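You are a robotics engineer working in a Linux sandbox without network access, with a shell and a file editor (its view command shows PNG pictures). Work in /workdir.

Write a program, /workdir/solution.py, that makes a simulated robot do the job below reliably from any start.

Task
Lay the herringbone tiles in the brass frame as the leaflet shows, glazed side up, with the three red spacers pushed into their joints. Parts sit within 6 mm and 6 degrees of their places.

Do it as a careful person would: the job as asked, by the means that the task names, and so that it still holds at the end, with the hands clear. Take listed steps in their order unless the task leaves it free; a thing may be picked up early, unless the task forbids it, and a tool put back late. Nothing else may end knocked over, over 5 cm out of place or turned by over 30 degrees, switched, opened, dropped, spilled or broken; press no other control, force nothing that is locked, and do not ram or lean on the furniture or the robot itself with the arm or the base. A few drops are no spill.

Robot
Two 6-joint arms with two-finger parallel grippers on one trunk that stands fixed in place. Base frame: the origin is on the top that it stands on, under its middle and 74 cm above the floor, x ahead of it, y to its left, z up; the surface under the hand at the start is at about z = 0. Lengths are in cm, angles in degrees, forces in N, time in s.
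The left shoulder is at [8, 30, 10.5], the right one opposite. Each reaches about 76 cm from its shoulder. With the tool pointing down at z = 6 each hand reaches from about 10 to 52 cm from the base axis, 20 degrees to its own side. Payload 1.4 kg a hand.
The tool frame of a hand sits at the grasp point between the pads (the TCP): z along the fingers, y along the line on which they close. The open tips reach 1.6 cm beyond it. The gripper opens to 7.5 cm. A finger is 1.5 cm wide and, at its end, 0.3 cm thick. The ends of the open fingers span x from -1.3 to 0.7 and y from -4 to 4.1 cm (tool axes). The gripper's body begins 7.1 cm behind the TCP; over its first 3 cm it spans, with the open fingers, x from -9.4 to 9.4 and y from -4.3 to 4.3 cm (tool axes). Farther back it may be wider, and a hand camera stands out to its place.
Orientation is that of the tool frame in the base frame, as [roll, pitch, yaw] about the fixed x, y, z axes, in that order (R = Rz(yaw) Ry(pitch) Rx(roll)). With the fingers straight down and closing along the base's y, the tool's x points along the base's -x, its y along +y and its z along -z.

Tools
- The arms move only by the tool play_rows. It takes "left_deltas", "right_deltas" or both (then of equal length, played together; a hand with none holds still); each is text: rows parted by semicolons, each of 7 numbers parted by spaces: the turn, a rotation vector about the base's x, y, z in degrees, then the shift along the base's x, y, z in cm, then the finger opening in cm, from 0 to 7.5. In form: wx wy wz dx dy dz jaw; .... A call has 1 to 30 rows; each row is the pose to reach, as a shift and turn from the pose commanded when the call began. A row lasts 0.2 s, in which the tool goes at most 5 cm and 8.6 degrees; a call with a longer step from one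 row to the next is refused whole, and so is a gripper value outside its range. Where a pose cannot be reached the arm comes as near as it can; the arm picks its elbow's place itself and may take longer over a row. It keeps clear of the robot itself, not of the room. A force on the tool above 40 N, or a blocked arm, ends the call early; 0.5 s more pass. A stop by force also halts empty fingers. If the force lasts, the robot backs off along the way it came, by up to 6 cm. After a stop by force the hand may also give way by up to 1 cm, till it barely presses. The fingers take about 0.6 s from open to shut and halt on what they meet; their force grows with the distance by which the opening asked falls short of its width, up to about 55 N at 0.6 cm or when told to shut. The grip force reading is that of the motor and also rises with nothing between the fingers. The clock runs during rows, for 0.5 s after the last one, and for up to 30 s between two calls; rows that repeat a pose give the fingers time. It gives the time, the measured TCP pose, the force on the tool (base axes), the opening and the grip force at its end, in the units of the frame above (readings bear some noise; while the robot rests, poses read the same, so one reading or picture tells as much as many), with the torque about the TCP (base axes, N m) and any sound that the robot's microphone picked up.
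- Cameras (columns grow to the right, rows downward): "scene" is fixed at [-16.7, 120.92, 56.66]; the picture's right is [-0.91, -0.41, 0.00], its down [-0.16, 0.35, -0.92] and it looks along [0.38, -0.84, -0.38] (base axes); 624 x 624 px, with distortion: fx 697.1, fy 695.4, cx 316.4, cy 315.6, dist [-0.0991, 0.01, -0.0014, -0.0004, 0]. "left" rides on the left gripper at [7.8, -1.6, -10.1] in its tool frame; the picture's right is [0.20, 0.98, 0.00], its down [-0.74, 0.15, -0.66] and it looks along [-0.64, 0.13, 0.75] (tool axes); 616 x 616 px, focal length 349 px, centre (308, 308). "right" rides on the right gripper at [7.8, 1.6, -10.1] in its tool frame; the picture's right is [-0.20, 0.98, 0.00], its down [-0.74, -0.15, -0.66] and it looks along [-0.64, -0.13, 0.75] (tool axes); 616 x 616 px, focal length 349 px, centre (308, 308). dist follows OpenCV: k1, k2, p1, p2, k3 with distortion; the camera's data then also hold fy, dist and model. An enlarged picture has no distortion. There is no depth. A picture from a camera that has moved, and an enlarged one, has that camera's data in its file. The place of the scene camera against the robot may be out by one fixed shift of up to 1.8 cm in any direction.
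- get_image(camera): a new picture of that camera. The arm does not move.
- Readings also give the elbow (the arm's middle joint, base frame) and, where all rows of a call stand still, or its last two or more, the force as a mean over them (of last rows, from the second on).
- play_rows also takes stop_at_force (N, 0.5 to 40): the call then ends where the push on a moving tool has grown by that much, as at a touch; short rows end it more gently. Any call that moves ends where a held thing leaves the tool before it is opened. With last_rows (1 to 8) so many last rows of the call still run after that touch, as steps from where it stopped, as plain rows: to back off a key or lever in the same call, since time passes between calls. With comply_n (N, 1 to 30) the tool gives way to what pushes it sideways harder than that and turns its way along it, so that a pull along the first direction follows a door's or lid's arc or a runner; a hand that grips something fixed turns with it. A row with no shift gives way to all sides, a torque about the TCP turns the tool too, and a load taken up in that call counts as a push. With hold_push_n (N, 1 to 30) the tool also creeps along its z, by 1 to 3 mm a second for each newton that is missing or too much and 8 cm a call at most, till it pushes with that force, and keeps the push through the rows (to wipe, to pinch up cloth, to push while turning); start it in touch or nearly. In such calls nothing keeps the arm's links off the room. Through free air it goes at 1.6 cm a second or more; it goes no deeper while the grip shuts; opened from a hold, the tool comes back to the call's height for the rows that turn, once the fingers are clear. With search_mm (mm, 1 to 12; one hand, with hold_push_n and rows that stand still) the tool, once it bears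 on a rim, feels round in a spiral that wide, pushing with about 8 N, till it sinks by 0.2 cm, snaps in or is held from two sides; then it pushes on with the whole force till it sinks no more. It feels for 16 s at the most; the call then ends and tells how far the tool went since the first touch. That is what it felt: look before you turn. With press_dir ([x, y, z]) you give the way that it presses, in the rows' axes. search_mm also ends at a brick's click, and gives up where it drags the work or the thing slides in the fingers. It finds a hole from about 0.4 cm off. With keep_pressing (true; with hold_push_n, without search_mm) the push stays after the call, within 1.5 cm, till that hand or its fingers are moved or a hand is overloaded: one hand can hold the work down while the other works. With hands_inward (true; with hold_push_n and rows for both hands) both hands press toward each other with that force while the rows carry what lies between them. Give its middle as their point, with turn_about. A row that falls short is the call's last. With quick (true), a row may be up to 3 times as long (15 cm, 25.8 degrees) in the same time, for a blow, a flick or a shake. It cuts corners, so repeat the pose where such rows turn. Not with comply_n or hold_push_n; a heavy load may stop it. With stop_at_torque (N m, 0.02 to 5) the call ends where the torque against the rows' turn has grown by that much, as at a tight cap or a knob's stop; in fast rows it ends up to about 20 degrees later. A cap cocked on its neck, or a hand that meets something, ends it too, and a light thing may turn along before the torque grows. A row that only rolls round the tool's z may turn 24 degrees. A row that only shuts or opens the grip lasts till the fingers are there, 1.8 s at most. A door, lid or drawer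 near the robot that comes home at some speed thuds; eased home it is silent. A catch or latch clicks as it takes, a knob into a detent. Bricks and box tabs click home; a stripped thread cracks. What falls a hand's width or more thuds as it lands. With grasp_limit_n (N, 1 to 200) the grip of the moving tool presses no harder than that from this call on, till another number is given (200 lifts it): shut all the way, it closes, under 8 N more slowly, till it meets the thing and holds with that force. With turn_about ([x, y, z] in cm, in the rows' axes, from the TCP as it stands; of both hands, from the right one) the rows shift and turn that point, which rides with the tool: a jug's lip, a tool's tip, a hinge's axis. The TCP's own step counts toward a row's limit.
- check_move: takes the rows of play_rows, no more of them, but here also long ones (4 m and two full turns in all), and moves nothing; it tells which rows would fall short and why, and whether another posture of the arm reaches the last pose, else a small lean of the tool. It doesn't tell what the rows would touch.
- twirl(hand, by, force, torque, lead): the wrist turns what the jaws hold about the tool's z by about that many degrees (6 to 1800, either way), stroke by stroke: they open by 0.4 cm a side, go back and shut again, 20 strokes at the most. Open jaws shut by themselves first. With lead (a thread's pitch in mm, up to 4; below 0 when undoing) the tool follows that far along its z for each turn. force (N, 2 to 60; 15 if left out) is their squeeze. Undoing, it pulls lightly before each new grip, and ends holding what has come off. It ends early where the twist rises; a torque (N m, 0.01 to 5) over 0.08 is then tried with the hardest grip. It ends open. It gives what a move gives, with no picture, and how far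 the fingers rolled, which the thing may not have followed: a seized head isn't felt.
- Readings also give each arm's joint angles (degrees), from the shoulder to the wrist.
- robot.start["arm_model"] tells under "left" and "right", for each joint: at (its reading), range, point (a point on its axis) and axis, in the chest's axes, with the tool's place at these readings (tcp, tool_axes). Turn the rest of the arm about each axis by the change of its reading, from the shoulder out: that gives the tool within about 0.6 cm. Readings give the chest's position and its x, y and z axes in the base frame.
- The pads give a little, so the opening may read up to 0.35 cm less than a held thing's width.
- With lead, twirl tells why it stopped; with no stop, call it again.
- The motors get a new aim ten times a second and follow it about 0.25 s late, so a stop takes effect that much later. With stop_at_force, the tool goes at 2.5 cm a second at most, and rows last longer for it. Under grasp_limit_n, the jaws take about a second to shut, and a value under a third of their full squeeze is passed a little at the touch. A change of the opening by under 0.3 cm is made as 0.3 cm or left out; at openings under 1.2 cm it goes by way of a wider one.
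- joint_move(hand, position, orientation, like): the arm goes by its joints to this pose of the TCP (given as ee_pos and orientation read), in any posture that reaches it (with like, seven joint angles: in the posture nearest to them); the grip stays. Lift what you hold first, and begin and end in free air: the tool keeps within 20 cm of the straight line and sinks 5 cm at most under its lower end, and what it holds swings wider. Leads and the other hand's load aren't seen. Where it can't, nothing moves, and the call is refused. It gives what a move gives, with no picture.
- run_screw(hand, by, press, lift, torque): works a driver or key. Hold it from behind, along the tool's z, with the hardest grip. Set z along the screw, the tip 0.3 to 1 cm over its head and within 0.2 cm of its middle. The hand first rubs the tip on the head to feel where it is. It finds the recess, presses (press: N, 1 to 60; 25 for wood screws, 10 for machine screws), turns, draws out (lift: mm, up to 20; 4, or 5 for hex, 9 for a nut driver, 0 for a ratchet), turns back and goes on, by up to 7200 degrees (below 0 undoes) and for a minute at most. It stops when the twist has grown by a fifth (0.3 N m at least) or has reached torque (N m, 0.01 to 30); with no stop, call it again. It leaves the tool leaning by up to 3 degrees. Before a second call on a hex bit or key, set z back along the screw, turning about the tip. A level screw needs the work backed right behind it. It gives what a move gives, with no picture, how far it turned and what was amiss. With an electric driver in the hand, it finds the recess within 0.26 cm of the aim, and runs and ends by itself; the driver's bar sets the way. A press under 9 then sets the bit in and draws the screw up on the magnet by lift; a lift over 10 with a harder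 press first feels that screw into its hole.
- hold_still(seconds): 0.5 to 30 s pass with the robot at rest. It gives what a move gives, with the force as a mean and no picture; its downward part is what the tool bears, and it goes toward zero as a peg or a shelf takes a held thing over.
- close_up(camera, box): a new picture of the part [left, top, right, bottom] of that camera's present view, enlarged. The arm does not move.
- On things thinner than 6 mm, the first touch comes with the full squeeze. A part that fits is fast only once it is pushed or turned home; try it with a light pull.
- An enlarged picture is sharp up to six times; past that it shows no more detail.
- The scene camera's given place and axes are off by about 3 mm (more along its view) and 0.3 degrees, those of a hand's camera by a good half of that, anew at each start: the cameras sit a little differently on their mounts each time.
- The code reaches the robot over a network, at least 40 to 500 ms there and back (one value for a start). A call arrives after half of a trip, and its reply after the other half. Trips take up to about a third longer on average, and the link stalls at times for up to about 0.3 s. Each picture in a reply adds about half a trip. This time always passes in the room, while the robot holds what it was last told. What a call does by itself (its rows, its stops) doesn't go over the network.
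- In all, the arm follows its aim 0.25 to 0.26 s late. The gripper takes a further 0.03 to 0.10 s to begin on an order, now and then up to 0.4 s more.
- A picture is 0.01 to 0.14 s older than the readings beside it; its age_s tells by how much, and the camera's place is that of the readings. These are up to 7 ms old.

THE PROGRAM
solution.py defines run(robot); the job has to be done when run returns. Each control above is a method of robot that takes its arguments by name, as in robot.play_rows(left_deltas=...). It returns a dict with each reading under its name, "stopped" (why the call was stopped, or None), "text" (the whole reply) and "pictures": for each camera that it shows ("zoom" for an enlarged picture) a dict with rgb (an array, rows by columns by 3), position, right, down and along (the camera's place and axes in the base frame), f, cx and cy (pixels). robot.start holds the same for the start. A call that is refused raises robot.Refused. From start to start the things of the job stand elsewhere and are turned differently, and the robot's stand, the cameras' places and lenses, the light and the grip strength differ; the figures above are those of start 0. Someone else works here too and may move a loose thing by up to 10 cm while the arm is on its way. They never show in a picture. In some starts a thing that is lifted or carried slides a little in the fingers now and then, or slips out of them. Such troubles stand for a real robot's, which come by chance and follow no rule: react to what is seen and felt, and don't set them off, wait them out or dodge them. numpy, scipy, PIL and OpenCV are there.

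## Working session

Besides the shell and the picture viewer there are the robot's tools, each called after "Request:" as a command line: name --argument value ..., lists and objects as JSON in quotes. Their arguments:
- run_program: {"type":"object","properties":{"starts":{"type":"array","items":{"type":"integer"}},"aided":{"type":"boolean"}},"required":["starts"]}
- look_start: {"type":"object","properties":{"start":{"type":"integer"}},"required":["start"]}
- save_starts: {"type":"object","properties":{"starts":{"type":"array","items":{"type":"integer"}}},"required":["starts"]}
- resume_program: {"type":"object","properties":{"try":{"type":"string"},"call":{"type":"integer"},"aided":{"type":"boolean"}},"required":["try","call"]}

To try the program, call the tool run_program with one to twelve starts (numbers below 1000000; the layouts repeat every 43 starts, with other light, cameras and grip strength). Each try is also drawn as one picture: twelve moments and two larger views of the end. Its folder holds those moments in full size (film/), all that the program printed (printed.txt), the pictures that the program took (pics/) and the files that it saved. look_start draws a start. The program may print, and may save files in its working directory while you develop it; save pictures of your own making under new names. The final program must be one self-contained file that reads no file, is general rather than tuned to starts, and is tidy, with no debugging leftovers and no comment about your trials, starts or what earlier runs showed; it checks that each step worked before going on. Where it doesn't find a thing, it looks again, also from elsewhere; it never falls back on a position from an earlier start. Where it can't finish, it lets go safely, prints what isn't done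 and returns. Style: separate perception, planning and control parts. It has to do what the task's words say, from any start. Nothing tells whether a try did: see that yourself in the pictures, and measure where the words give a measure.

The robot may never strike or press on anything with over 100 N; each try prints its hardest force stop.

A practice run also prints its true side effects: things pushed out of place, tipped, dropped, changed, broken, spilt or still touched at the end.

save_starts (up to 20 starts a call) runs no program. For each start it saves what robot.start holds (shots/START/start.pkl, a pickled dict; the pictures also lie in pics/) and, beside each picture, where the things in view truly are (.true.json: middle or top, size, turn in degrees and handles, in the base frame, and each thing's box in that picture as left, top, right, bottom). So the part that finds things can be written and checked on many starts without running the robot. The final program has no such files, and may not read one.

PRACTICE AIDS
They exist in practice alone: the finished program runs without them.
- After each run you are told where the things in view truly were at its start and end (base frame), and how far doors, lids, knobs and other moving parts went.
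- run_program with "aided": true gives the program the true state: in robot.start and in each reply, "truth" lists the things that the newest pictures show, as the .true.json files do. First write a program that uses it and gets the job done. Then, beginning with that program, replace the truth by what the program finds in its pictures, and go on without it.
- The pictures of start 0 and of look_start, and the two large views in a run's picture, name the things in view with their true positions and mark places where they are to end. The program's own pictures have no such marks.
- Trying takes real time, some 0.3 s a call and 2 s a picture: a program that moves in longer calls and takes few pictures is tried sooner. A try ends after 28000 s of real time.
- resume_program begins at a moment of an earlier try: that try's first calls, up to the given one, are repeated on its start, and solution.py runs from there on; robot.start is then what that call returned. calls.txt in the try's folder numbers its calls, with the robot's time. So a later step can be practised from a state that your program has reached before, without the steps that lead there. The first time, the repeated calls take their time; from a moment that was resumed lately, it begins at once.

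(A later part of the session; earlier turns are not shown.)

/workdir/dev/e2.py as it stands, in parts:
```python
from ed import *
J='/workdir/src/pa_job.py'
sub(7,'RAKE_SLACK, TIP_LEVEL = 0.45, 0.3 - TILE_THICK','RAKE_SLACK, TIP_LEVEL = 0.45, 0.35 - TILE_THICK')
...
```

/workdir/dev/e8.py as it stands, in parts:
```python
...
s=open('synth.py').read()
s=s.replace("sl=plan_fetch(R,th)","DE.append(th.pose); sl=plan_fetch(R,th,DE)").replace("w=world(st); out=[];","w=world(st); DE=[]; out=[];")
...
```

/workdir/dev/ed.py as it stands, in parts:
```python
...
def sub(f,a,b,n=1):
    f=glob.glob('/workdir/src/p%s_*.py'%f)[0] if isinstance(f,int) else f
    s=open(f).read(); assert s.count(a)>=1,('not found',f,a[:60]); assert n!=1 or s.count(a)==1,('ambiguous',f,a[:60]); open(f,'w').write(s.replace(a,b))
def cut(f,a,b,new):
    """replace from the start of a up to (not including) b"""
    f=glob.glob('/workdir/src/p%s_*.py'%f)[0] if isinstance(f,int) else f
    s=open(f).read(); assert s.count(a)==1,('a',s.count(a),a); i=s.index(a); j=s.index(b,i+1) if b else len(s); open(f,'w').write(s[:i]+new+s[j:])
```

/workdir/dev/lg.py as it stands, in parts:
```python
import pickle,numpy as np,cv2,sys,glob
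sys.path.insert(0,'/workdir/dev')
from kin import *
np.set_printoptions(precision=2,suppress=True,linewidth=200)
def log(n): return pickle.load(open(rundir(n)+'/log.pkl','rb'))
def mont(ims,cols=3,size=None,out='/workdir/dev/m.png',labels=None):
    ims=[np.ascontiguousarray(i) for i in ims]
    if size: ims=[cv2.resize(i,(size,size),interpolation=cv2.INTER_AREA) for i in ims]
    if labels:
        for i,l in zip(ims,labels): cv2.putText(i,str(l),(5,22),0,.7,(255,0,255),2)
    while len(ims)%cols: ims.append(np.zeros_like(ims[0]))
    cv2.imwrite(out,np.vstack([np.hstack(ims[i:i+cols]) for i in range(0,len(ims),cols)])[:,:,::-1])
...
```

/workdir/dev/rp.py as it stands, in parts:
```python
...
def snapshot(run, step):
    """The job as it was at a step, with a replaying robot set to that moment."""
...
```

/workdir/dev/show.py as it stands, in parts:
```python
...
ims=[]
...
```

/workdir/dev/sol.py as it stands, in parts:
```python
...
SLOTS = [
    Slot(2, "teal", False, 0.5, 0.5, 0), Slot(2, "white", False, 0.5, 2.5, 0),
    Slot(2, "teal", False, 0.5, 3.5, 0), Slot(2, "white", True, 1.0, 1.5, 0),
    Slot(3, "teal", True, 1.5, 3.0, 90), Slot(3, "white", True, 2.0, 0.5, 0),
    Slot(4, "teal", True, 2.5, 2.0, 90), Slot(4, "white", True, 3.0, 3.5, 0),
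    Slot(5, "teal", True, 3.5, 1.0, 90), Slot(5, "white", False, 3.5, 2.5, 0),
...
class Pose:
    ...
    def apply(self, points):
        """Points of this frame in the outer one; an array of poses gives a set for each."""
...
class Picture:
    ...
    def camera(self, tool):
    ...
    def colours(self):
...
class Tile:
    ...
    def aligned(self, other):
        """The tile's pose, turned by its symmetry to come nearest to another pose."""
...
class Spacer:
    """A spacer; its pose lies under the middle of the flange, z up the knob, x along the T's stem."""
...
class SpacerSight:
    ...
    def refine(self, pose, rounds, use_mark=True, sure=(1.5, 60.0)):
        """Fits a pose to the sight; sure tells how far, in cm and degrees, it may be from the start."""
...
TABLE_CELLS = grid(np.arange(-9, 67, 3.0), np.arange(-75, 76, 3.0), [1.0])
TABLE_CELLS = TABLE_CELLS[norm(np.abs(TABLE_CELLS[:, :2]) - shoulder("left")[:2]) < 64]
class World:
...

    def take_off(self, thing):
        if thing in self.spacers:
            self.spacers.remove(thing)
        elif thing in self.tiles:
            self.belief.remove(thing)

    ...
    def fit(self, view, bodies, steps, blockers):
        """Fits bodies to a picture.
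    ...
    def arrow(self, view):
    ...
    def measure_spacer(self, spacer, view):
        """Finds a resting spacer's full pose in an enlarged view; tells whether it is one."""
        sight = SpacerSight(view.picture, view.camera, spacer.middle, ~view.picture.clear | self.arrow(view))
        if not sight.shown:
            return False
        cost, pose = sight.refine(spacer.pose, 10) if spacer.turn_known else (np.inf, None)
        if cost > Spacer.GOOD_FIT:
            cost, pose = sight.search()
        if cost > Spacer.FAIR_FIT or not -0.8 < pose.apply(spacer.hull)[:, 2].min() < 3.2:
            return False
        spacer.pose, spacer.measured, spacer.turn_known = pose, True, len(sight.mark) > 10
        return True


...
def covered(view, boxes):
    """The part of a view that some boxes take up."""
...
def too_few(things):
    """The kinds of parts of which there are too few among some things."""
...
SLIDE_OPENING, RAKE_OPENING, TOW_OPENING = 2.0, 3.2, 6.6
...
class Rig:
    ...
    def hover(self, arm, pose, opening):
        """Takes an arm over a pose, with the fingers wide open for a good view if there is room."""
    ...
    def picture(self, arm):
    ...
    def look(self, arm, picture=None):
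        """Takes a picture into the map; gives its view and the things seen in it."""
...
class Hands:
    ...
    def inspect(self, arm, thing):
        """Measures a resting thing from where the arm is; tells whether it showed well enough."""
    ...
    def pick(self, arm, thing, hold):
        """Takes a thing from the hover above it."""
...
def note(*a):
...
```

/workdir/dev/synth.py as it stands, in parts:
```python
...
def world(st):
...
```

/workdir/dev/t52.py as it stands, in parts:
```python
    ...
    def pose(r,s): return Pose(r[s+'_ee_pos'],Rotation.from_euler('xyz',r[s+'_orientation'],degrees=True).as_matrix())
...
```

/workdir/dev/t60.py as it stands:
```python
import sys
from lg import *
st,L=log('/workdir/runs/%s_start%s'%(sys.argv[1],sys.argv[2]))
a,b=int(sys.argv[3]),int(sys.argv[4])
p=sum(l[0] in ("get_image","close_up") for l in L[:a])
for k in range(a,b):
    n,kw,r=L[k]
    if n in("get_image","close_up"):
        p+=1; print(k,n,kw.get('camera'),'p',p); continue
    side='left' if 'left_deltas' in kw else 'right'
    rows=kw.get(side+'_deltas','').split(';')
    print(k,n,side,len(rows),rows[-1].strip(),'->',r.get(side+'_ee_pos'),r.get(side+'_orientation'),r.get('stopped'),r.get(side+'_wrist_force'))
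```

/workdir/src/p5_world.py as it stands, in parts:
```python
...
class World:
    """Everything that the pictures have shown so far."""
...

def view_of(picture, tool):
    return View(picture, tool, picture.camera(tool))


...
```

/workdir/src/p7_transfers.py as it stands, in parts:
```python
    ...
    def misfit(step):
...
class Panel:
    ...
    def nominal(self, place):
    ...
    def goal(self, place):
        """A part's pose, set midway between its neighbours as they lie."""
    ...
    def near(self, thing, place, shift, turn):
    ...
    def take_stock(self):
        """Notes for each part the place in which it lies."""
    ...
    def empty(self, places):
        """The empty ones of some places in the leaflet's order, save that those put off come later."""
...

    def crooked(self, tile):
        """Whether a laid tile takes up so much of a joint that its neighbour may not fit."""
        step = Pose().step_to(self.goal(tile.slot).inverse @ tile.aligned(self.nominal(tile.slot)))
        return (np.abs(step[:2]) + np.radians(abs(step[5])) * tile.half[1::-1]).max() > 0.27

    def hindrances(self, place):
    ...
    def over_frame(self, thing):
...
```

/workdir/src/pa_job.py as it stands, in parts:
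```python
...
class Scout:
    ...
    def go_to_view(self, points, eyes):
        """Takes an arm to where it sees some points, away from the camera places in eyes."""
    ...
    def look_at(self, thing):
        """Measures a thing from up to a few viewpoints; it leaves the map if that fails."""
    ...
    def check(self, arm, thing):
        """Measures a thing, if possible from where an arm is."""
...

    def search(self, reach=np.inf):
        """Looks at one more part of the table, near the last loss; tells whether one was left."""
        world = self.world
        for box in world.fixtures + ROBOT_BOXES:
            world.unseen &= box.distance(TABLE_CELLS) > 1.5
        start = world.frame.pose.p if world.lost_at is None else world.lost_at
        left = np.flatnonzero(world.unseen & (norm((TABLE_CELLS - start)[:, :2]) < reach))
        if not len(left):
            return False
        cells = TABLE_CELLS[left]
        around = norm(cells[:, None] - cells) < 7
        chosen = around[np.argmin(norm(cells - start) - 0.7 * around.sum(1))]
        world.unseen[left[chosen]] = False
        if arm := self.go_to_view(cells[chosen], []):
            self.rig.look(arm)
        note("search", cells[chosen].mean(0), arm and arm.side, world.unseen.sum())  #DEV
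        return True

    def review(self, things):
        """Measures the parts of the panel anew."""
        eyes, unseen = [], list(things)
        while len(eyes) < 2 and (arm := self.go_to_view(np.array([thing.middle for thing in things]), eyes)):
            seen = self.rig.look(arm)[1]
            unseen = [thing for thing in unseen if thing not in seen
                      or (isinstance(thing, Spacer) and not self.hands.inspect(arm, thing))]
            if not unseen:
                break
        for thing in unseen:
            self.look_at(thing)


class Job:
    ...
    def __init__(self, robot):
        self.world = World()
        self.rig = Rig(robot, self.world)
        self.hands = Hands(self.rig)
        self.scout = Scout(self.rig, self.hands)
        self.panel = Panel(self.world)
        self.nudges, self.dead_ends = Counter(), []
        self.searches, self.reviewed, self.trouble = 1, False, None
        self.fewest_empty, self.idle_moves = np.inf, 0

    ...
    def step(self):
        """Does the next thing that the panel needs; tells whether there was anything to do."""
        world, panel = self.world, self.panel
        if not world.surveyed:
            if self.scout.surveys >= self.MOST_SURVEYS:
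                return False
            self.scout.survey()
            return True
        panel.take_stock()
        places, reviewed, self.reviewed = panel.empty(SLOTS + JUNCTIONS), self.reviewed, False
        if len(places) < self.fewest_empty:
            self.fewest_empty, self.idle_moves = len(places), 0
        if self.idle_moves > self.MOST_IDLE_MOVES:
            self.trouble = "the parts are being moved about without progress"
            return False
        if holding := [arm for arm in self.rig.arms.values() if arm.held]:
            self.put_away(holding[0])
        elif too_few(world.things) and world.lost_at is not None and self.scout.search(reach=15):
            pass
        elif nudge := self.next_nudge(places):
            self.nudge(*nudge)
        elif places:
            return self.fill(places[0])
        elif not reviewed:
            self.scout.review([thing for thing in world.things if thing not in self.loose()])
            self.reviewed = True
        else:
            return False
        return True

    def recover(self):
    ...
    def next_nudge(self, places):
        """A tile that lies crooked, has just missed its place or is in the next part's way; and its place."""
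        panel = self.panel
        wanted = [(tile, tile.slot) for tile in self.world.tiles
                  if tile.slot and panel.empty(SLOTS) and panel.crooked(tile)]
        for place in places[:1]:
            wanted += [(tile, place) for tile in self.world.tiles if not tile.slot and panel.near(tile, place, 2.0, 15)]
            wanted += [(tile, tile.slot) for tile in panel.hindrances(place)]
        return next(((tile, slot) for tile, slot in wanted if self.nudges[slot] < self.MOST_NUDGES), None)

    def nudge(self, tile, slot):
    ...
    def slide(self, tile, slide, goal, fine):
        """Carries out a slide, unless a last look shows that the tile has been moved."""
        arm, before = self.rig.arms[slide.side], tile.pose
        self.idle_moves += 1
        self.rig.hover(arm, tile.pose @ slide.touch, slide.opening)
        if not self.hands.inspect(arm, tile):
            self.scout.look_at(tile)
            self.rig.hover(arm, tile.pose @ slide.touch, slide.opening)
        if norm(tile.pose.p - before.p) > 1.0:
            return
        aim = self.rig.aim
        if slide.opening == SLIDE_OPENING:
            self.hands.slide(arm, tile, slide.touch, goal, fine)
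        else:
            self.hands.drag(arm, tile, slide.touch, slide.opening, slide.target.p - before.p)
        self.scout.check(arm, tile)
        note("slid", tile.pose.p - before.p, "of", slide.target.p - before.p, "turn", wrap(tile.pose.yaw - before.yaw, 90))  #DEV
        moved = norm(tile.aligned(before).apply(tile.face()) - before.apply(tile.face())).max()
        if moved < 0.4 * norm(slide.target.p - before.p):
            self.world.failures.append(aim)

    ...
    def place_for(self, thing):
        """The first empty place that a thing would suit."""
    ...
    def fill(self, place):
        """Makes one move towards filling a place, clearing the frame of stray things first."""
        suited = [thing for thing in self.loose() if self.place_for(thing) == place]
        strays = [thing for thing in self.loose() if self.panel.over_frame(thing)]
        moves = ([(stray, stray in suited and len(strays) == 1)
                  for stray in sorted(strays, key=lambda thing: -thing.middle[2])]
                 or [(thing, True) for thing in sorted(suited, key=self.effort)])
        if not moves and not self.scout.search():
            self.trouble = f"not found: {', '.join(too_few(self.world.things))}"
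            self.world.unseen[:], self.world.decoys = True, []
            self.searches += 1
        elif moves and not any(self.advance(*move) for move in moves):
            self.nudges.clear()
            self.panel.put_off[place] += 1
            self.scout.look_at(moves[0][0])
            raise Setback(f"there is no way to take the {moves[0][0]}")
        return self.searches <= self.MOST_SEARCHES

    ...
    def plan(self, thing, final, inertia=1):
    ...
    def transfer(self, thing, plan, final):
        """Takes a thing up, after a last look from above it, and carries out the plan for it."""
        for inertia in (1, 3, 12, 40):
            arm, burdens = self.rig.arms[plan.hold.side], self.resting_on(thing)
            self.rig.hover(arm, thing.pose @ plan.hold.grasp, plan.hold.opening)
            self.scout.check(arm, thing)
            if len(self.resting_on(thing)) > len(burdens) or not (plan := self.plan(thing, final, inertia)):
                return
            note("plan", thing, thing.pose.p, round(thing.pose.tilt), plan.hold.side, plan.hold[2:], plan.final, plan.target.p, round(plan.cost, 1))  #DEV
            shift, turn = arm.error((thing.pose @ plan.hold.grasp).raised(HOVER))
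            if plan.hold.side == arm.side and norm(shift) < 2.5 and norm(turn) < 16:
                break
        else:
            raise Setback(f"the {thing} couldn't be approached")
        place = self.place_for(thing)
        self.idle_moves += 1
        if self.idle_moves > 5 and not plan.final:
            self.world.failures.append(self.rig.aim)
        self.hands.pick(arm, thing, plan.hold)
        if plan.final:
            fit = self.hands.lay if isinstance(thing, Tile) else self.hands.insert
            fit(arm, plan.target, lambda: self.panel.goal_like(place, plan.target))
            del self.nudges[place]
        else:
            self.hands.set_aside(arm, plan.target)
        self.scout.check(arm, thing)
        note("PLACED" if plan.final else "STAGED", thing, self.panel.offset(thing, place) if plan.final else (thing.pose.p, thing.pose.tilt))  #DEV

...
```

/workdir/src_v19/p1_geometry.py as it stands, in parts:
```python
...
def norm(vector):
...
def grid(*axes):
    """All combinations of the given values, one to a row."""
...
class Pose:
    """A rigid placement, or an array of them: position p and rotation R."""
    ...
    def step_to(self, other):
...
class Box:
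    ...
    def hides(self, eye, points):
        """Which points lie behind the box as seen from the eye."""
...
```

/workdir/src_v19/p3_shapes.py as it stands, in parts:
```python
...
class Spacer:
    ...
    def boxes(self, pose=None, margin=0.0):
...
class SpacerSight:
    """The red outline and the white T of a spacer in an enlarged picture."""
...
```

```bash
cd /workdir; grep -n "STEP\|PLACED\|NUDGE\|SETBACK\|nudged" runs/024_start15/notes.txt | cut -c1-200 | head -24; cat dev/t33.py dev/rp.py
```

```text
1:[0 p0] STEP 0
2:[42 p20] STEP 1
3:[47 p22] STEP 2
4:[52 p24] STEP 3
11:[74 p30] STEP 4
18:[99 p36] STEP 5
34:[136 p44] PLACED square teal tile [-0.12  0.09 -0.09  9.71 -1.8   1.65]
35:[136 p44] STEP 6
36:[136 p44] NUDGE square teal tile [-0.12  0.09 -0.09  9.71 -1.8   1.65] [ 0.12 -0.08  0.09 -9.75  1.58 -1.65] 0.0
51:[176 p59] nudged [-0.07 -0.07  0.    0.   -0.1   0.21]
52:[176 p59] STEP 7
66:[208 p66] PLACED square white tile [ 0.08 -0.03  0.01  0.   -0.12 -0.03]
67:[208 p66] STEP 8
83:[246 p74] PLACED square teal tile [-0.01 -0.04  0.    0.01 -0.12 -0.4 ]
84:[246 p74] STEP 9
113:[298 p88] SETBACK the long white tile doesn't go down into its place
114:[300 p88] STEP 10
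118:[309 p91] STEP 11
145:[363 p104] SETBACK the long white tile doesn't go down into its place
146:[366 p104] STEP 12
150:[375 p107] STEP 13
175:[420 p119] SETBACK the long white tile doesn't go down into its place
176:[422 p119] STEP 14
180:[433 p122] STEP 15
"""run start step: verbose digest of each picture."""
import sys
from rp import *
run,st,step=map(int,sys.argv[1:4])
np.set_printoptions(precision=2,suppress=True,linewidth=200)
job,r=snapshot((run,st),step); w=job.world
od=World.digest; oj=Tile.judge; ofr=sol.find_rest; ofit=World.fit
ims=[]
def dg(self,picture,held=None):
    g=self.predict(picture); bodies=self.belief.bodies
    print('PIC',r.k,picture.side,'q',picture.q, 'cal',self.belief.calibration[picture.side].values[:6])
    print('  doubts',[(str(b)[:12] if b is not self.frame else 'frame',b.pose.p.round(1),round(d,2)) for b,d in zip(bodies,self.belief.doubts(picture.side,picture.q,bodies)) if in_sight(g,b)])
    im=np.ascontiguousarray(picture.raw[:,:,:3].clip(0,255).astype(np.uint8)).copy()
    def draw(v,col):
        for t in self.tiles:
            if in_sight(v,t):
                px=v.camera.project(t.pose.apply(np.array([[1,1,0],[1,-1,0],[-1,-1,0],[-1,1,0]])*t.half))[0]
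                cv2.polylines(im,[np.round(px*8).astype(np.int32)],True,col,1,cv2.LINE_AA,3)
    draw(g,(255,0,0))
    v,seen=od(self,picture,held)
    draw(v,(0,255,0)); ims.append(im)
    print('  -> step',g.tool.step_to(v.tool),[(str(s),s.pose.p) for s in seen if s is not self.frame])
    return v,seen
def jd(self,support,picture,camera,pose,blockers):
    v=oj(self,support,picture,camera,pose,blockers)
    print('     judge',self,pose.p,round(pose.tilt,1),'share %.2f'%support.share,support.sides,np.round(colour_share(picture,camera,self,pose,self.colour,blockers),2),v)
    return v
def fr(view,tile,*a):
    p=ofr(view,tile,*a); print('     rest',tile,tile.pose.p,'->',p and (p.p,round(p.tilt,1))); return p
World.digest=dg; Tile.judge=jd; sol.find_rest=fr
for k in range(int(sys.argv[4]) if sys.argv[4:] else 1):
    try: job.step()
    except End as e: print(e); break
    except Setback as e: print(e); break
ims=ims[:6]
while len(ims)%3: ims.append(ims[0]*0)
cv2.imwrite('m.png',np.vstack([np.hstack(ims[i:i+3]) for i in range(0,len(ims),3)])[:,:,::-1])
"""Offline replay of a logged run: the program gets the logged replies in order."""
import pickle, glob, cv2, sys
import sol
from sol import *
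from lg import rundir, mont
class End(BaseException): pass
class Replay:
    class Refused(Exception): pass
    def __init__(self, run, stop=None):
        self.dir = d = rundir(run); self.start, self.log = pickle.load(open(d + '/log.pkl', 'rb'))
        self.files = [f for f in sorted(glob.glob(d + '/pics/*.png'), key=lambda f: int(f.split('/')[-1].split('_')[0])) if not f.split('/')[-1].startswith('000')]
        self.k, self.n, self.stop = 0, 0, stop
        self.index = {}; n = 0
        for k, l in enumerate(self.log):
            for cam in l[2].get('pictures', {}) if l[0] in ('get_image', 'close_up') else []:
                self.index[k] = n; n += 1
    def rgb(self, k):
        return cv2.imread(self.files[self.index[k]])[:, :, ::-1].copy()
    def __getattr__(self, name):
        def call(**kw):
            if self.k >= len(self.log) or self.k == self.stop: raise End('end')
            n, okw, r = self.log[self.k]
            if n != name: raise End('mismatch at %d: %s vs %s' % (self.k, n, name))
            r = dict(r)
            if self.k in self.index:
                r['pictures'] = {c: dict(p, rgb=self.rgb(self.k)) for c, p in r['pictures'].items()}
            self.k += 1; sol._LOG.append((n, okw, None))
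            if 'refused' in r: raise Replay.Refused(r['refused'])
            return r
        return call
def replay(run, stop=None, verbose=False):
    sol._LOG.clear(); sol._NOTES.clear(); sol.VERBOSE = verbose
    r = Replay(run, stop); job = Job(r)
    try: job.run()
    except End as e: print('replay:', e, 'at call', r.k)
    except Setback as e: print('setback', e, 'at call', r.k)
    return job, r
def picture_at(job, r, k):
    """The picture of logged call k with the readings before it."""
    side = r.log[k][1]['camera']; data = dict(next(iter(r.log[k][2]['pictures'].values())), rgb=r.rgb(k))
    last = next(l[2] for l in r.log[k::-1] if 'left_ee_pos' in l[2])
    ang = {s: joint_angles(s, Pose(last[s + '_ee_pos'], Rotation.from_euler('xyz', last[s + '_orientation'], degrees=True).as_matrix())) for s in SIGN}
    return Picture(data, job.rig.arms[side].optics, ang, last[side + '_finger_gap'])

import io, zlib
def snapshot(run, step):
    """The job as it was at a step, with a replaying robot set to that moment."""
    r = Replay(run); k, blob = pickle.load(open(r.dir + '/snaps.pkl', 'rb'))[step]
    class U(pickle.Unpickler):
        def persistent_load(self, name): return r if name == 'robot' else getattr(sol, name)
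    job = U(io.BytesIO(zlib.decompress(blob))).load(); r.k = k
    sol._LOG[:] = r.log[:k]; sol._NOTES.clear()
    return job, r
def resume(run, step, stop=None, verbose=True):
    job, r = snapshot(run, step); r.stop = stop; sol.VERBOSE = verbose
    try: job.step()
    except End as e: print('replay:', e, 'at call', r.k)
    except Setback as e: print('setback', e, 'at call', r.k)
    return job, r
```

```bash
cd /workdir/dev; export OMP_NUM_THREADS=1; python t33.py 24 15 5 | tail -22 | cut -c1-220; python show.py 24 15 42:45 size=400 cols=4
```

```text
     judge square white tile [ 26.87 -30.58   1.1 ] 0.0 share 0.00 [0 0 0 0] [0. 0.] Verdict(agrees=np.False_, pinned=np.False_)
     judge long white tile [ 13.14 -17.55   1.1 ] 0.1 share 1.00 [11  2  0 12] [0.56 1.  ] Verdict(agrees=np.True_, pinned=np.True_)
     judge long white tile [ 13.14 -17.55   1.1 ] 0.1 share 1.00 [11  2  0 12] [0.56 1.  ] Verdict(agrees=np.True_, pinned=np.True_)
  -> step [0.16 0.05 0.03 0.13 0.06 0.05] [('long white tile', array([ 13.14, -17.55,   1.1 ]))]
PIC 136 left q [ 53.86  15.27  95.42  65.7   91.21 -36.12] cal [-1.81  0.14 -0.27  3.6  -1.78 -0.34]
  doubts [('frame', array([19.1,  0.2, -0. ]), np.float64(0.2)), ('square white', array([ 30.4, -16.1,   1.1]), np.float64(0.25)), ('square white', array([ 26.9, -30.6,   1.1]), np.float64(0.34)), ('long white t', array(
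     judge square white tile [ 30.37 -16.14   1.09] 0.0 share 0.82 [14 14  0  0] [0.48 1.  ] Verdict(agrees=np.True_, pinned=np.True_)
     judge square white tile [ 26.87 -30.57   1.1 ] 0.0 share 0.00 [0 0 0 0] [0. 0.] Verdict(agrees=np.False_, pinned=np.False_)
     judge long white tile [ 13.13 -17.55   1.1 ] 0.1 share 1.00 [12  0  0  5] [0.18 1.  ] Verdict(agrees=np.True_, pinned=np.True_)
     judge long white tile [ 24.02 -42.02   1.1 ] 0.0 share 0.00 [0 0 0 0] [0. 0.] Verdict(agrees=np.False_, pinned=np.False_)
     judge square white tile [ 30.37 -16.14   1.09] 0.0 share 0.82 [14 14  0  0] [0.48 1.  ] Verdict(agrees=np.True_, pinned=np.True_)
     judge long white tile [ 13.13 -17.55   1.1 ] 0.1 share 1.00 [12  0  0  5] [0.18 1.  ] Verdict(agrees=np.True_, pinned=np.True_)
     judge square teal tile [26.43  8.09  2.39] 0.0 share 0.70 [ 8  6 12 16] [1. 1.] Verdict(agrees=np.True_, pinned=np.True_)
     judge square teal tile [26.43  8.2   2.8 ] 11.8 share 0.77 [10  4  8 24] [1. 1.] Verdict(agrees=np.True_, pinned=np.True_)
     judge square teal tile [26.42  8.16  2.65] 10.6 share 0.80 [10  3 11 24] [1. 1.] Verdict(agrees=np.True_, pinned=np.True_)
     judge square teal tile [26.32  8.19  2.78] 10.7 share 0.63 [ 7  4 11 16] [1. 1.] Verdict(agrees=np.True_, pinned=np.True_)
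     judge square teal tile [26.37  8.28  3.2 ] 0.3 share 0.72 [ 4 12 12 15] [1. 1.] Verdict(agrees=np.True_, pinned=np.True_)
     rest square teal tile [26.55  8.05  2.39] -> (array([26.42,  8.16,  2.65]), np.float64(10.6))
     judge square white tile [ 30.36 -16.13   1.09] 0.0 share 0.85 [15 14  0  0] [0.48 1.  ] Verdict(agrees=np.True_, pinned=np.True_)
     judge long white tile [ 13.13 -17.55   1.1 ] 0.1 share 1.00 [12  0  0  5] [0.18 1.  ] Verdict(agrees=np.True_, pinned=np.True_)
     judge square teal tile [26.44  8.12  2.31] 9.9 share 0.75 [ 8  4 12 12] [1. 1.] Verdict(agrees=np.True_, pinned=np.True_)
  -> step [ 0.06  0.03  0.08  0.09 -0.   -0.01] [('square white tile', array([ 30.36, -16.13,   1.09])), ('long white tile', array([ 13.13, -17.55,   1.1 ])), ('square teal tile', array([26.44,  8.12,  2.31]))]
```

View /workdir/dev/m.png

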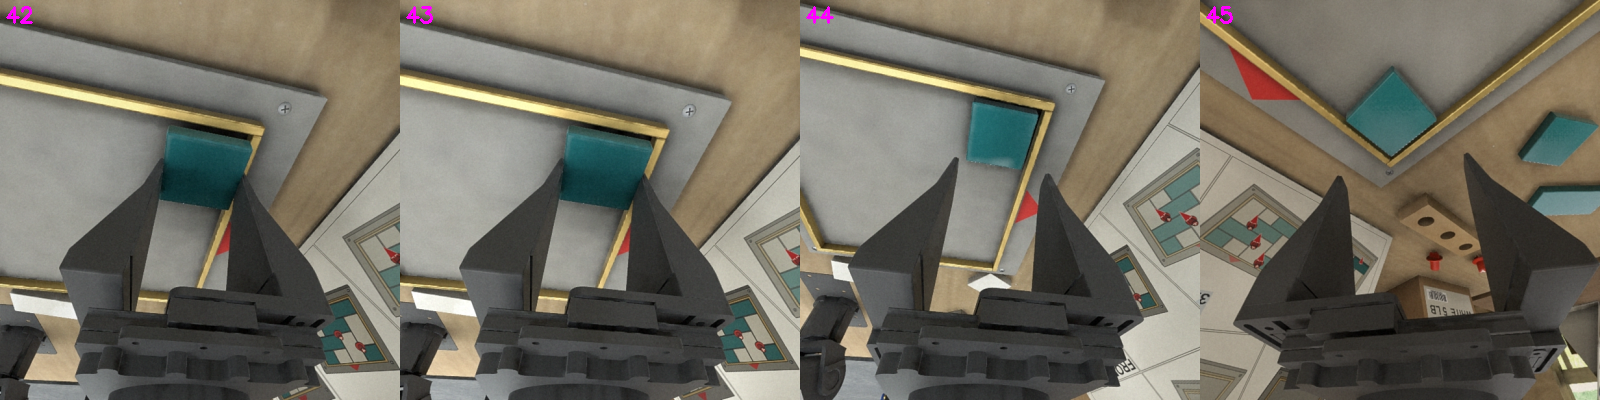

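```bash
cd /workdir/dev; cp -r ../src ../src_v20; cat > e1.py <<'E'
from ed import *
J='/workdir/src/pa_job.py'
# review of the whole panel
sub(J,'''    def review(self, things):
        """Measures the parts of the panel anew."""
        eyes, unseen = [], list(things)
        while len(eyes) < 2 and (arm := self.go_to_view(np.array([thing.middle for thing in things]), eyes)):
''','''    def review(self, things, points):
        """Looks over some points anew, and measures the things that are taken to lie there."""
        eyes, unseen = [], list(things)
        while len(eyes) < 2 and (arm := self.go_to_view(points, eyes)):
''')
sub(J,'''    def search(self, reach=np.inf):''','''    def approach(self, arm, thing, touch, opening):
        """Takes an arm over a thing and measures it, from aside if need be; tells whether it ends there."""
        before = thing.pose
        self.rig.hover(arm, before @ touch, opening)
        if self.hands.inspect(arm, thing):
            return True
        self.look_at(thing)
        if norm(thing.pose.p - before.p) > 1.0:
            return False
        self.rig.hover(arm, before @ touch, opening)
        self.rig.look(arm)
        return thing in self.world.things

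    def search(self, reach=np.inf):''')
sub(J,'''        self.nudges, self.dead_ends = Counter(), []
        self.searches, self.reviewed, self.trouble = 1, False, None
''','''        self.nudges, self.attempts, self.dead_ends = Counter(), Counter(), []
        self.searches, self.reviewed, self.unsure, self.trouble = 1, False, False, None
''')
sub(J,'''        elif nudge := self.next_nudge(places):
            self.nudge(*nudge)
        elif places:
            return self.fill(places[0])
        elif not reviewed:
            self.scout.review([thing for thing in world.things if thing not in self.loose()])
            self.reviewed = True
        else:
            return False
        return True
''','''        elif self.unsure or not (places or reviewed):
            self.unsure = False
            self.scout.review([thing for thing in world.things if thing not in self.loose()],
                              np.array([panel.nominal(slot).p for slot in SLOTS]))
            self.reviewed = True
        elif nudge := self.next_nudge(places):
            self.nudge(*nudge)
        else:
            return bool(places) and self.fill(places[0])
        return True
''')
sub(J,'''                  if tile.slot and panel.empty(SLOTS) and panel.crooked(tile)]
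        for place in places[:1]:
            wanted += [(tile, place) for tile in self.world.tiles if not tile.slot and panel.near(tile, place, 2.0, 15)]
''','''                  if tile.slot and panel.empty(SLOTS) and panel.misfit(tile, tile.slot) > 0.27]
        for place in places[:1]:
            wanted += [(tile, place) for tile in self.world.tiles
                       if not tile.slot and panel.near(tile, place, 2.0, 15) and panel.misfit(tile, place) > 0.15]
''')
sub(7,'''    def crooked(self, tile):
        """Whether a laid tile takes up so much of a joint that its neighbour may not fit."""
        step = Pose().step_to(self.goal(tile.slot).inverse @ tile.aligned(self.nominal(tile.slot)))
        return (np.abs(step[:2]) + np.radians(abs(step[5])) * tile.half[1::-1]).max() > 0.27
''','''    def misfit(self, tile, slot):
        """How far a tile's edges stand out into the joints round a place."""
        step = Pose().step_to(self.goal(slot).inverse @ tile.aligned(self.nominal(slot)))
        return (np.abs(step[:2]) + np.radians(abs(step[5])) * tile.half[1::-1]).max()
''')
sub(J,'''        self.rig.hover(arm, tile.pose @ slide.touch, slide.opening)
        if not self.hands.inspect(arm, tile):
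            self.scout.look_at(tile)
            self.rig.hover(arm, tile.pose @ slide.touch, slide.opening)
        if norm(tile.pose.p - before.p) > 1.0:
            return
''','''        if not self.scout.approach(arm, tile, slide.touch, slide.opening) or norm(tile.pose.p - before.p) > 1.0:
            return
''')
sub(J,'''        moves = ([(stray, stray in suited and len(strays) == 1)
                  for stray in''','''        straight_in = len(strays) == 1 and self.attempts[place] < 2 and not too_few(self.world.things)
        moves = ([(stray, stray in suited and straight_in)
                  for stray in''')
sub(J,'''            self.rig.hover(arm, thing.pose @ plan.hold.grasp, plan.hold.opening)
            self.scout.check(arm, thing)
            if len(''','''            if not self.scout.approach(arm, thing, plan.hold.grasp, plan.hold.opening):
                return
            if len(''')
sub(J,'''        place = self.place_for(thing)
        self.idle_moves += 1
        if self.idle_moves > 5 and not plan.final:
            self.world.failures.append(self.rig.aim)
        self.hands.pick(arm, thing, plan.hold)
        if plan.final:
''','''        place, in_frame = self.place_for(thing), self.panel.over_frame(thing)
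        self.idle_moves += 1
        if self.idle_moves > 5 and not plan.final:
            self.world.failures.append(self.rig.aim)
        self.hands.pick(arm, thing, plan.hold)
        self.unsure = plan.final or in_frame
        if plan.final:
            self.attempts[place] += 1
''')
sub(J,'''        self.scout.check(arm, thing)
        note("PLACED"''','''        self.scout.check(arm, thing)
        self.panel.take_stock()
        self.unsure &= thing in self.loose()
        note("PLACED"''')
sub(5,'''    def take_off(self, thing):
        if thing in self.spacers:''','''    def take_off(self, thing):
        """Takes a thing off the map; what it may have hidden counts as not yet seen."""
        self.unseen |= norm((TABLE_CELLS - thing.middle)[:, :2]) < 5
        if thing in self.spacers:''')
sub(5,'''        sight = SpacerSight(view.picture, view.camera, spacer.middle, ~view.picture.clear | self.arrow(view))
''','''        foot = spacer.middle + grid([-1.4, 0, 1.4], [-1.4, 0, 1.4], [-0.8])
        loose = [box for tile in self.tiles if not tile.slot for box in tile.boxes(margin=0.15)]
        screens = [box for box in loose + self.fixtures if box.hides(view.camera.pose.p, foot).any()]
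        unknown = ~view.picture.clear | self.arrow(view) | (covered(view, screens) & ~view.picture.colours["red"])
        sight = SpacerSight(view.picture, view.camera, spacer.middle, unknown)
''')
E
python e1.py && ./build.sh && grep -n "def hides" -A14 ../src/p1_geometry.py; grep -n "LEAFLET_BOXES\|CARTON_BOXES\|RACK_BOXES" ../src/p3_shapes.py -A2 | head -20; sed -n '/^def plan_slide/,/^class Panel/p' ../src/p7_transfers.py
```

```text
146:    def hides(self, eye, points):
147-        """Which points lie behind the box as seen from the eye."""
148-        return self.crossing(eye, points) < 1
149-
150-
151-def heights(boxes, places):
152-    """How high the table, with some low boxes on it, is at each place."""
153-    below, tallest = places * [1, 1, 0], 6.0
154-    shares = [box.crossing(below + UP * tallest, below) for box in boxes]
155-    return tallest * (1 - np.min(shares + [np.ones(below.shape[:-1])], 0))
156-
157-
158-# ======================================================================================
159-# The robot's model
160-# ======================================================================================
184:RACK_BOXES = [Box(Pose([0, 0, 0.95]), (2.3, 7.55, 0.95))]
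185:LEAFLET_BOXES = [Box(Pose(R=about_y(30.0)) @ Pose([0.5, 0, 15.3]), (0.6, 21.3, 15.5)),
186-                 Box(Pose([14.0, 0, 7.0]), (5.5, 21.3, 7.0))]
187:CARTON_BOXES = [Box(Pose([5.5, 0, 7.0]), (5.8, 8.8, 7.2))]
188-CHART_CELL, CHART_X, CHART_Y = 0.3, np.arange(-4, 80, 0.3), np.arange(-84, 84, 0.3)
189-
def plan_slide(rooms, tile, targets, costs, opening=SLIDE_OPENING, aside=0.0):
    """The best way to bring a tile to one of some poses along the table, with the fingers at an opening."""
    def clear(room, tools):
        return room.clearance(tools.raised(0.15 if opening == SLIDE_OPENING else 0.35), opening) > 0

    @lru_cache
    def beginnings(side, course):
        outward = heading(-tile.pose.local(shoulder(side)))
        touch, cost = (presses(tile, outward) if opening == SLIDE_OPENING else
                       rakes(tile, outward, course, aside) if opening == RAKE_OPENING else tows(tile))
        cost = cost + strain(rooms[side], tile.pose @ touch)
        usable = np.flatnonzero(np.isfinite(cost))
        usable = usable[clear(rooms[side], tile.pose @ touch[usable])] if len(usable) else usable
        return touch[usable], cost[usable]

    best = Slide(None, None, opening, None, np.inf)
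    for j, (side, room) in itertools.product(np.argsort(costs), rooms.items()):
        if costs[j] > best.cost:
            break
        touch, cost = beginnings(side, round(heading(tile.pose.local(targets[j].p))) * (opening == RAKE_OPENING))
        cost = cost + costs[j] + strain(room, targets[j] @ touch)
        for k in np.argsort(cost)[:30]:
            if cost[k] >= best.cost:
                break
            start, end = tile.pose @ touch[k], targets[j] @ touch[k]
            way = [start.nudged(share * start.step_to(end)) for share in np.linspace(0, 1, 9)]
            if clear(room, Pose.stack(way + [start.raised(height) for height in (1, 2.5, HOVER)])).all():
                best = Slide(side, touch[k], opening, targets[j], cost[k])
    return best if best.side else None


def shoved(tile, shifts, aside):
    """The poses that a tile passes through as it is pushed by each of some shifts, aside of its middle."""
    poses, steps, gyration = tile.pose.shifted(0 * shifts), 8, 3.7
    for _ in range(steps):
        lever = poses.R[:, :, 0] * aside
        turn = np.cross(lever, shifts / steps) * UP / (gyration ** 2 + aside ** 2)
        poses = Pose(poses.p + shifts / steps - np.cross(turn, lever), rotation(np.degrees(turn)) @ poses.R)
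        yield poses


def drawback(room, tile, poses, dead_ends):
    """How awkward a tile is to take at some poses.

    It may be too far or too near, far and broadside, hemmed in, or where it couldn't be taken before.
    """
    costs = []
    for side in SIGN:
        out = (poses.p - shoulder(side))[..., :2]
        broadside = np.maximum(np.abs(wrap(poses.yaw - heading(out), 180)) - 25, 0) * tile.long
        costs.append(np.maximum(np.abs(norm(out) - 31) - 10, 0) + 2 * np.maximum(norm(out) - 56, 0)
                     + np.clip(norm(out) - 46, 0, 10) * broadside / 70)
    return (np.min(costs, 0) + 2 * np.maximum(2.5 - footprint_room(room, tile, poses), 0)
            + sum(2 * np.exp(-norm(poses.p - end.p) / 3 - np.abs(wrap(poses.yaw - end.yaw, 180)) / 30) for end in dead_ends))


def plan_fetch(rooms, tile, dead_ends):
    """A slide that makes a tile easier to take, or None."""
    room, slides = rooms["left"], []
    straight, turning = grid(np.arange(0, 360, 15), [2.5, 4, 6, 8, 11]), grid([75, 90, 105, 255, 270, 285], [2.5, 4.5])
    kinds = [(straight, TOW_OPENING, 0, 0), (straight, RAKE_OPENING, 0, 0), (straight, SLIDE_OPENING, 0, 8)]
    kinds += [(turning, RAKE_OPENING, aside, 0) for aside in (3.3, -3.3) if tile.long]
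    for moves, opening, aside, doubt in kinds:
        shifts = about_z(tile.pose.yaw + moves[:, 0])[:, :, 0] * moves[:, 1:]
        way = list(shoved(tile, shifts, aside))
        passing = np.min([footprint_room(room, tile, poses) for poses in way], 0)
        gain = drawback(room, tile, tile.pose, dead_ends) - drawback(room, tile, way[-1], dead_ends)
        useful = (passing > min(footprint_room(room, tile, tile.pose) - 0.05, 0.4)) & (gain > 0.8)
        costs = moves[:, 1] / 10 - gain + doubt
        slides.append(plan_slide(rooms, tile, tile.pose.shifted(shifts[useful]), costs[useful], opening, aside))
    return min(filter(None, slides), key=lambda slide: slide.cost, default=None)


def centred(pose, points, boxes):
    """The pose near a given one at which some points keep farthest from the boxes all round."""
    def moved(step):
        return pose.nudged(np.array([step[0], step[1], 0, 0, 0, step[2]]))

    def misfit(step):
        placed = moved(step).apply(points)
        return np.concatenate([np.exp(-box.distance(placed) / 0.24) for box in near] + [step * [1.0, 1.0, 0.12]])

    near = [box for box in boxes if box.distance(pose.apply(points)).min() < 1]
    return moved(least_squares(misfit, np.zeros(3), bounds=([-0.3, -0.3, -3], [0.3, 0.3, 3]), diff_step=1e-3).x)


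class Panel:
```

```bash
cd /workdir/dev; cat > e2.py <<'E'
from ed import *
cut(5,'''        foot = spacer.middle + grid(''','''def view_of(''','''        unknown = ~view.picture.clear | self.arrow(view)
        foot = spacer.middle + grid([-1.4, 0, 1.4], [-1.4, 0, 1.4], [-0.8])
        loose = [box for tile in self.tiles if not tile.slot for box in tile.boxes(margin=0.15)]
        screens = [box for box in loose + self.fixtures if box.hides(view.camera.pose.p, foot).any()]
        screened = unknown | (covered(view, screens) & ~view.picture.colours["red"])
        for hidden in [unknown] + [screened] * bool(screens):
            sight = SpacerSight(view.picture, view.camera, spacer.middle, hidden)
            if not sight.shown:
                break
            cost, pose = sight.refine(spacer.pose, 10) if spacer.turn_known else (np.inf, None)
            if cost > Spacer.GOOD_FIT:
                cost, pose = sight.search()
            if cost < Spacer.FAIR_FIT and -0.8 < pose.apply(spacer.hull)[:, 2].min() < 3.2:
                spacer.pose, spacer.measured, spacer.turn_known = pose, True, len(sight.mark) > 10
                return True
        return False


''')
sub(7,"(straight, SLIDE_OPENING, 0, 8)]","(straight, SLIDE_OPENING, 0, 10)]")
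E
python e2.py && ./build.sh && sed -n '/def measure_spacer/,/^def covered/p' ../src/p5_world.py | tail -12
cat > t61.py <<'E'
from rp import *
np.set_printoptions(precision=2,suppress=True)
job,r=snapshot((24,42),16)
job.attempts=Counter(); job.unsure=False
om=World.measure_spacer
def ms(self,s,v):
    b=s.pose; ok=om(self,s,v); print('measure',ok,b.step_to(s.pose),s.turn_known); return ok
World.measure_spacer=ms
sol.VERBOSE=True
try: job.step()
except End as e: print(e)
E
python t61.py; grep -n "FETCH\|slid \|STAGED\|SETBACK\|PLACED" ../runs/024_start28/notes.txt | cut -c1-190
```

```text
                cost, pose = sight.search()
            if cost < Spacer.FAIR_FIT and -0.8 < pose.apply(spacer.hull)[:, 2].min() < 3.2:
                spacer.pose, spacer.measured, spacer.turn_known = pose, True, len(sight.mark) > 10
                return True
        return False


def view_of(picture, tool):
    return View(picture, tool, picture.camera(tool))


def covered(view, boxes):
[502 p114] STEP -1
measure True [ 0.02 -0.05  0.02  0.32  0.19 -0.15] True
[507 p116] plan spacer [37.8  12.24  0.72] 31 left 0 3.4 0.09 False [22.   -4.    0.85] 5.4
mismatch at 510: get_image vs play_rows
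7:[52 p21] SETBACK the left arm stopped (stopped in row 11 (left hand): the held thing left the tool; the commanded pose is now the measured one)
38:[115 p36] PLACED square teal tile [-0.07  0.01  0.    0.02 -0.02  0.35]
55:[151 p44] PLACED square white tile [ 0.1   0.03  0.01  0.   -0.03  0.6 ]
57:[151 p44] FETCH square teal tile [66.42 26.38  1.09] [56.73 31.59  1.09] 2.0 -6.480000106542958 [ 0.69 -0.04 -0.72]
61:[171 p49] SETBACK the square teal tile doesn't show where it was
69:[183 p52] FETCH square teal tile [66.35 26.52  1.1 ] [56.66 31.71  1.1 ] 2.0 -8.073990603305317 [ 0.65  0.26 -0.72]
74:[202 p57] slid [-1.8   1.01  0.  ] of [-9.69  5.2   0.  ] turn 0.44767273209721736
76:[202 p57] FETCH square teal tile [64.55 27.53  1.1 ] [54.82 32.65  1.1 ] 2.0 -6.903768087601 [ 0.52 -0.27 -0.81]
85:[228 p66] slid [-9.65  5.12 -0.  ] of [-9.73  5.12  0.  ] turn -1.9749837086032969
92:[247 p69] STAGED square teal tile [15.89 -4.02  1.1 ] 0.02
105:[278 p75] PLACED square teal tile [-0.06  0.02  0.    0.01 -0.05  0.04]
118:[304 p81] PLACED long white tile [ 0.1  -0.03  0.01  0.01 -0.06 -0.07]
131:[336 p87] PLACED long teal tile [-0.06 -0.08  0.01 -0.07  0.02 -0.05]
133:[336 p87] FETCH long white tile [ 54.32 -44.93   1.1 ] [ 43.34 -45.68   1.1 ] 3.2 -11.725889843157152 [ 0.54  0.06 -0.84]
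139:[362 p91] SETBACK the long white tile doesn't show where it was
176:[443 p109] PLACED long white tile [ 0.08 -0.03  0.01 -0.   -0.08  0.19]
184:[474 p117] STAGED spacer [11.78 -1.14  0.78] 30.87
203:[512 p127] PLACED long teal tile [ 0.03 -0.07  0.01 -0.1   0.01  1.85]
277:[656 p159] SETBACK the left arm is held up on its way
330:[749 p182] FETCH long white tile [ 14.26 -41.97   1.11] [ 12.64 -43.88   1.11] 3.2 1.6841367920691552 [-0.23 -0.12 -0.97]
333:[762 p185] slid [-1.23 -1.08 -0.  ] of [-1.62 -1.9   0.  ] turn -3.3191448165259203
335:[762 p185] FETCH long white tile [ 13.04 -43.06   1.1 ] [  5.43 -51.01   1.1 ] 3.2 -0.10555198300531354 [-0.17  0.2  -0.97]
341:[779 p188] slid [-8.19 -6.17 -0.  ] of [-7.6  -7.95  0.  ] turn -8.853653679634128
356:[811 p195] PLACED long white tile [ 0.08  0.03  0.01 -0.   -0.12 -0.73]
358:[811 p195] FETCH long teal tile [62.82 15.9   1.09] [58.5  22.63  1.09] 2.0 -3.967724750438239 [ 0.57 -0.14 -0.81]
365:[835 p202] slid [-2.74  4.82  0.01] of [-4.33  6.73  0.  ] turn 14.988251541749541
367:[835 p202] FETCH long teal tile [60.08 20.72  1.1 ] [56.08 22.79  1.1 ] 3.2 -5.028940279703797 [ 0.6  -0.24 -0.77]
371:[849 p205] slid [-2.24  0.37  0.  ] of [-4.    2.06  0.  ] turn 17.57679046981049
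373:[849 p205] FETCH long teal tile [57.84 21.1   1.1 ] [55.06 28.6   1.1 ] 3.2 -0.5369581521159952 [ 0.34 -0.54 -0.77]
378:[866 p208] slid [-1.    4.48  0.09] of [-2.77  7.5   0.  ] turn -7.94229430537078
380:[866 p208] FETCH long teal tile [56.84 25.58  1.19] [54.48 36.32  1.19] 3.2 -3.2501443188077372 [ 0.26 -0.54 -0.8 ]
386:[883 p211] slid [-0.75  7.27 -0.06] of [-2.35 10.75  0.  ] turn -9.889913653533853
393:[907 p214] STAGED long teal tile [26.03 41.84  1.1 ] 0.01
416:[963 p225] PLACED long teal tile [ 0.22  0.08  0.   -0.13  0.03  0.02]
437:[1009 p235] PLACED square white tile [ 0.07  0.07  0.01 -0.05 -0.15  0.87]
448:[1038 p245] slid [ 0.07  0.04 -0.02] of [0.15 0.04 0.  ] turn 0.0241216025402764
465:[1076 p260] slid [ 0.09  0.03 -0.01] of [0.1  0.03 0.  ] turn -0.5736099111886261
482:[1115 p270] PLACED spacer [ 0.1  -0.22 -0.08  0.21 -0.46 -0.23]
501:[1167 p284] PLACED spacer [ 0.08  0.02  0.01  0.1  -0.18 -0.16]
543:[1271 p312] PLACED spacer [ 0.04 -0.23 -0.06  0.28 -0.9  -3.77]
```

```bash
cd /workdir/dev; python t60.py 024 28 650 660; sed -n '268,280p' ../runs/024_start28/notes.txt | cut -c1-200; python t60.py 024 28 47 53
```

```text
650 play_rows left 1 0.000 0.000 0.000 0.000 0.000 0.000 2.000 -> [-7.12, 50.8, 8.12] [179.4, -0.9, -59.9] None [0.4, -0.4, -0.3]
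651 play_rows left 6 -0.193 0.092 -23.567 7.613 15.983 0.079 2.000 -> [0.34, 66.49, 8.06] [179.3, -0.9, -83.3] None [1.8, -8.8, -2.9]
652 play_rows left 1 0.000 0.000 0.000 0.000 0.000 0.000 7.500 -> [0.35, 66.58, 8.06] [179.5, -0.9, -83.2] None [-0.1, -1.0, -0.9]
653 get_image left p 159
654 play_rows left 1 0.000 0.000 0.000 0.000 0.000 0.000 2.000 -> [0.35, 66.55, 8.01] [179.5, -1.0, -83.2] None [0.2, -0.1, 0.5]
655 play_rows left 12 29.456 -6.962 -43.390 36.615 6.822 2.393 2.000 -> [24.42, 74.86, 10.41] [161.4, 16.0, -123.4] None [-25.8, -6.4, -3.6]
656 play_rows left 22 -0.959 19.523 10.820 -12.382 1.220 0.091 2.000 -> [23.61, 74.87, 10.71] [160.2, 15.5, -123.0] None [-2.7, -0.3, -0.4]
657 play_rows left 7 -22.139 -11.372 27.196 -17.592 -5.717 -2.548 2.000 -> [7.1, 69.09, 8.07] [179.3, -0.9, -93.8] None [0.6, 5.5, 0.9]
658 play_rows left 1 0.000 0.000 0.000 0.000 0.000 0.000 7.500 -> [7.12, 69.03, 8.01] [179.2, -1.1, -93.6] None [0.3, 2.0, 0.7]
659 get_image left p 160
[638 p155] STEP 66
[642 p156] search [48.16 69.47  1.  ] left 40
[642 p156] STEP 67
[646 p157] search [ 4.5 52.5  1. ] left 30
[646 p157] STEP 68
[650 p158] search [-6. 48.  1.] left 27
[650 p158] STEP 69
[654 p159] search [ 0.  63.6  1. ] left 18
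[654 p159] STEP 70
[656 p159] SETBACK the left arm is held up on its way
[657 p159] STEP 71
[660 p160] search [ 6. 69.  1.] left 9
[660 p160] STEP 72
47 play_rows left 3 -0.129 0.047 0.005 -0.024 0.029 -1.271 6.400 -> [25.29, 47.02, 1.93] [-179.6, 13.5, -169.7] None [-0.4, -0.6, 0.2]
48 play_rows left 1 0.000 0.000 0.000 0.000 0.000 0.000 0.000 -> [25.31, 47.02, 1.93] [-179.6, 13.6, -169.6] None [0.4, 0.2, 0.7]
49 play_rows left 3 -0.001 0.002 -0.000 0.002 -0.009 0.803 0.000 -> [25.1, 46.84, 2.36] [-179.3, 13.1, -169.6] None [0.4, -0.2, -0.9]
50 play_rows left 4 -0.005 0.009 -0.000 0.009 -0.038 3.709 0.000 -> [25.18, 46.83, 6.04] [-179.3, 13.2, -169.6] None [0.3, 0.9, -0.7]
51 play_rows left 21 1.609 -0.120 -12.590 17.623 -43.929 2.010 0.000 -> [42.91, 28.5, 7.53] [179.7, 11.0, -177.2] stopped in row 11 (left hand): the held thing left the tool; the commanded pose is now the measured one [-0.1, 0.4, 0.2]
52 play_rows left 1 0.000 0.000 0.000 0.000 0.000 0.000 0.000 -> [42.91, 28.5, 7.53] [179.7, 11.0, -177.2] None [0.5, -0.2, -0.1]
```

```bash
cd /workdir/dev; python - <<'E'
from lg import *
import cv2,numpy as np,glob
st,L=log('/workdir/runs/024_start28')
for k in (653,659):
    print([(t['name'],np.round(t.get('middle',t.get('top')),1),t.get('size')) for t in L[k][2].get('truth',[])][:10])
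print([(t['name'],t.get('middle',t.get('top')),t.get('size'),t.get('turn')) for t in st['truth'] if 'tile' not in t['name'] and 'spacer' not in t['name']])
E
python show.py 24 28 155:157 159 160 -1 size=450 cols=3
```

```text
Traceback (most recent call last):
  File "<stdin>", line 5, in <module>
TypeError: unsupported operand type(s) for *: 'NoneType' and 'float'
```

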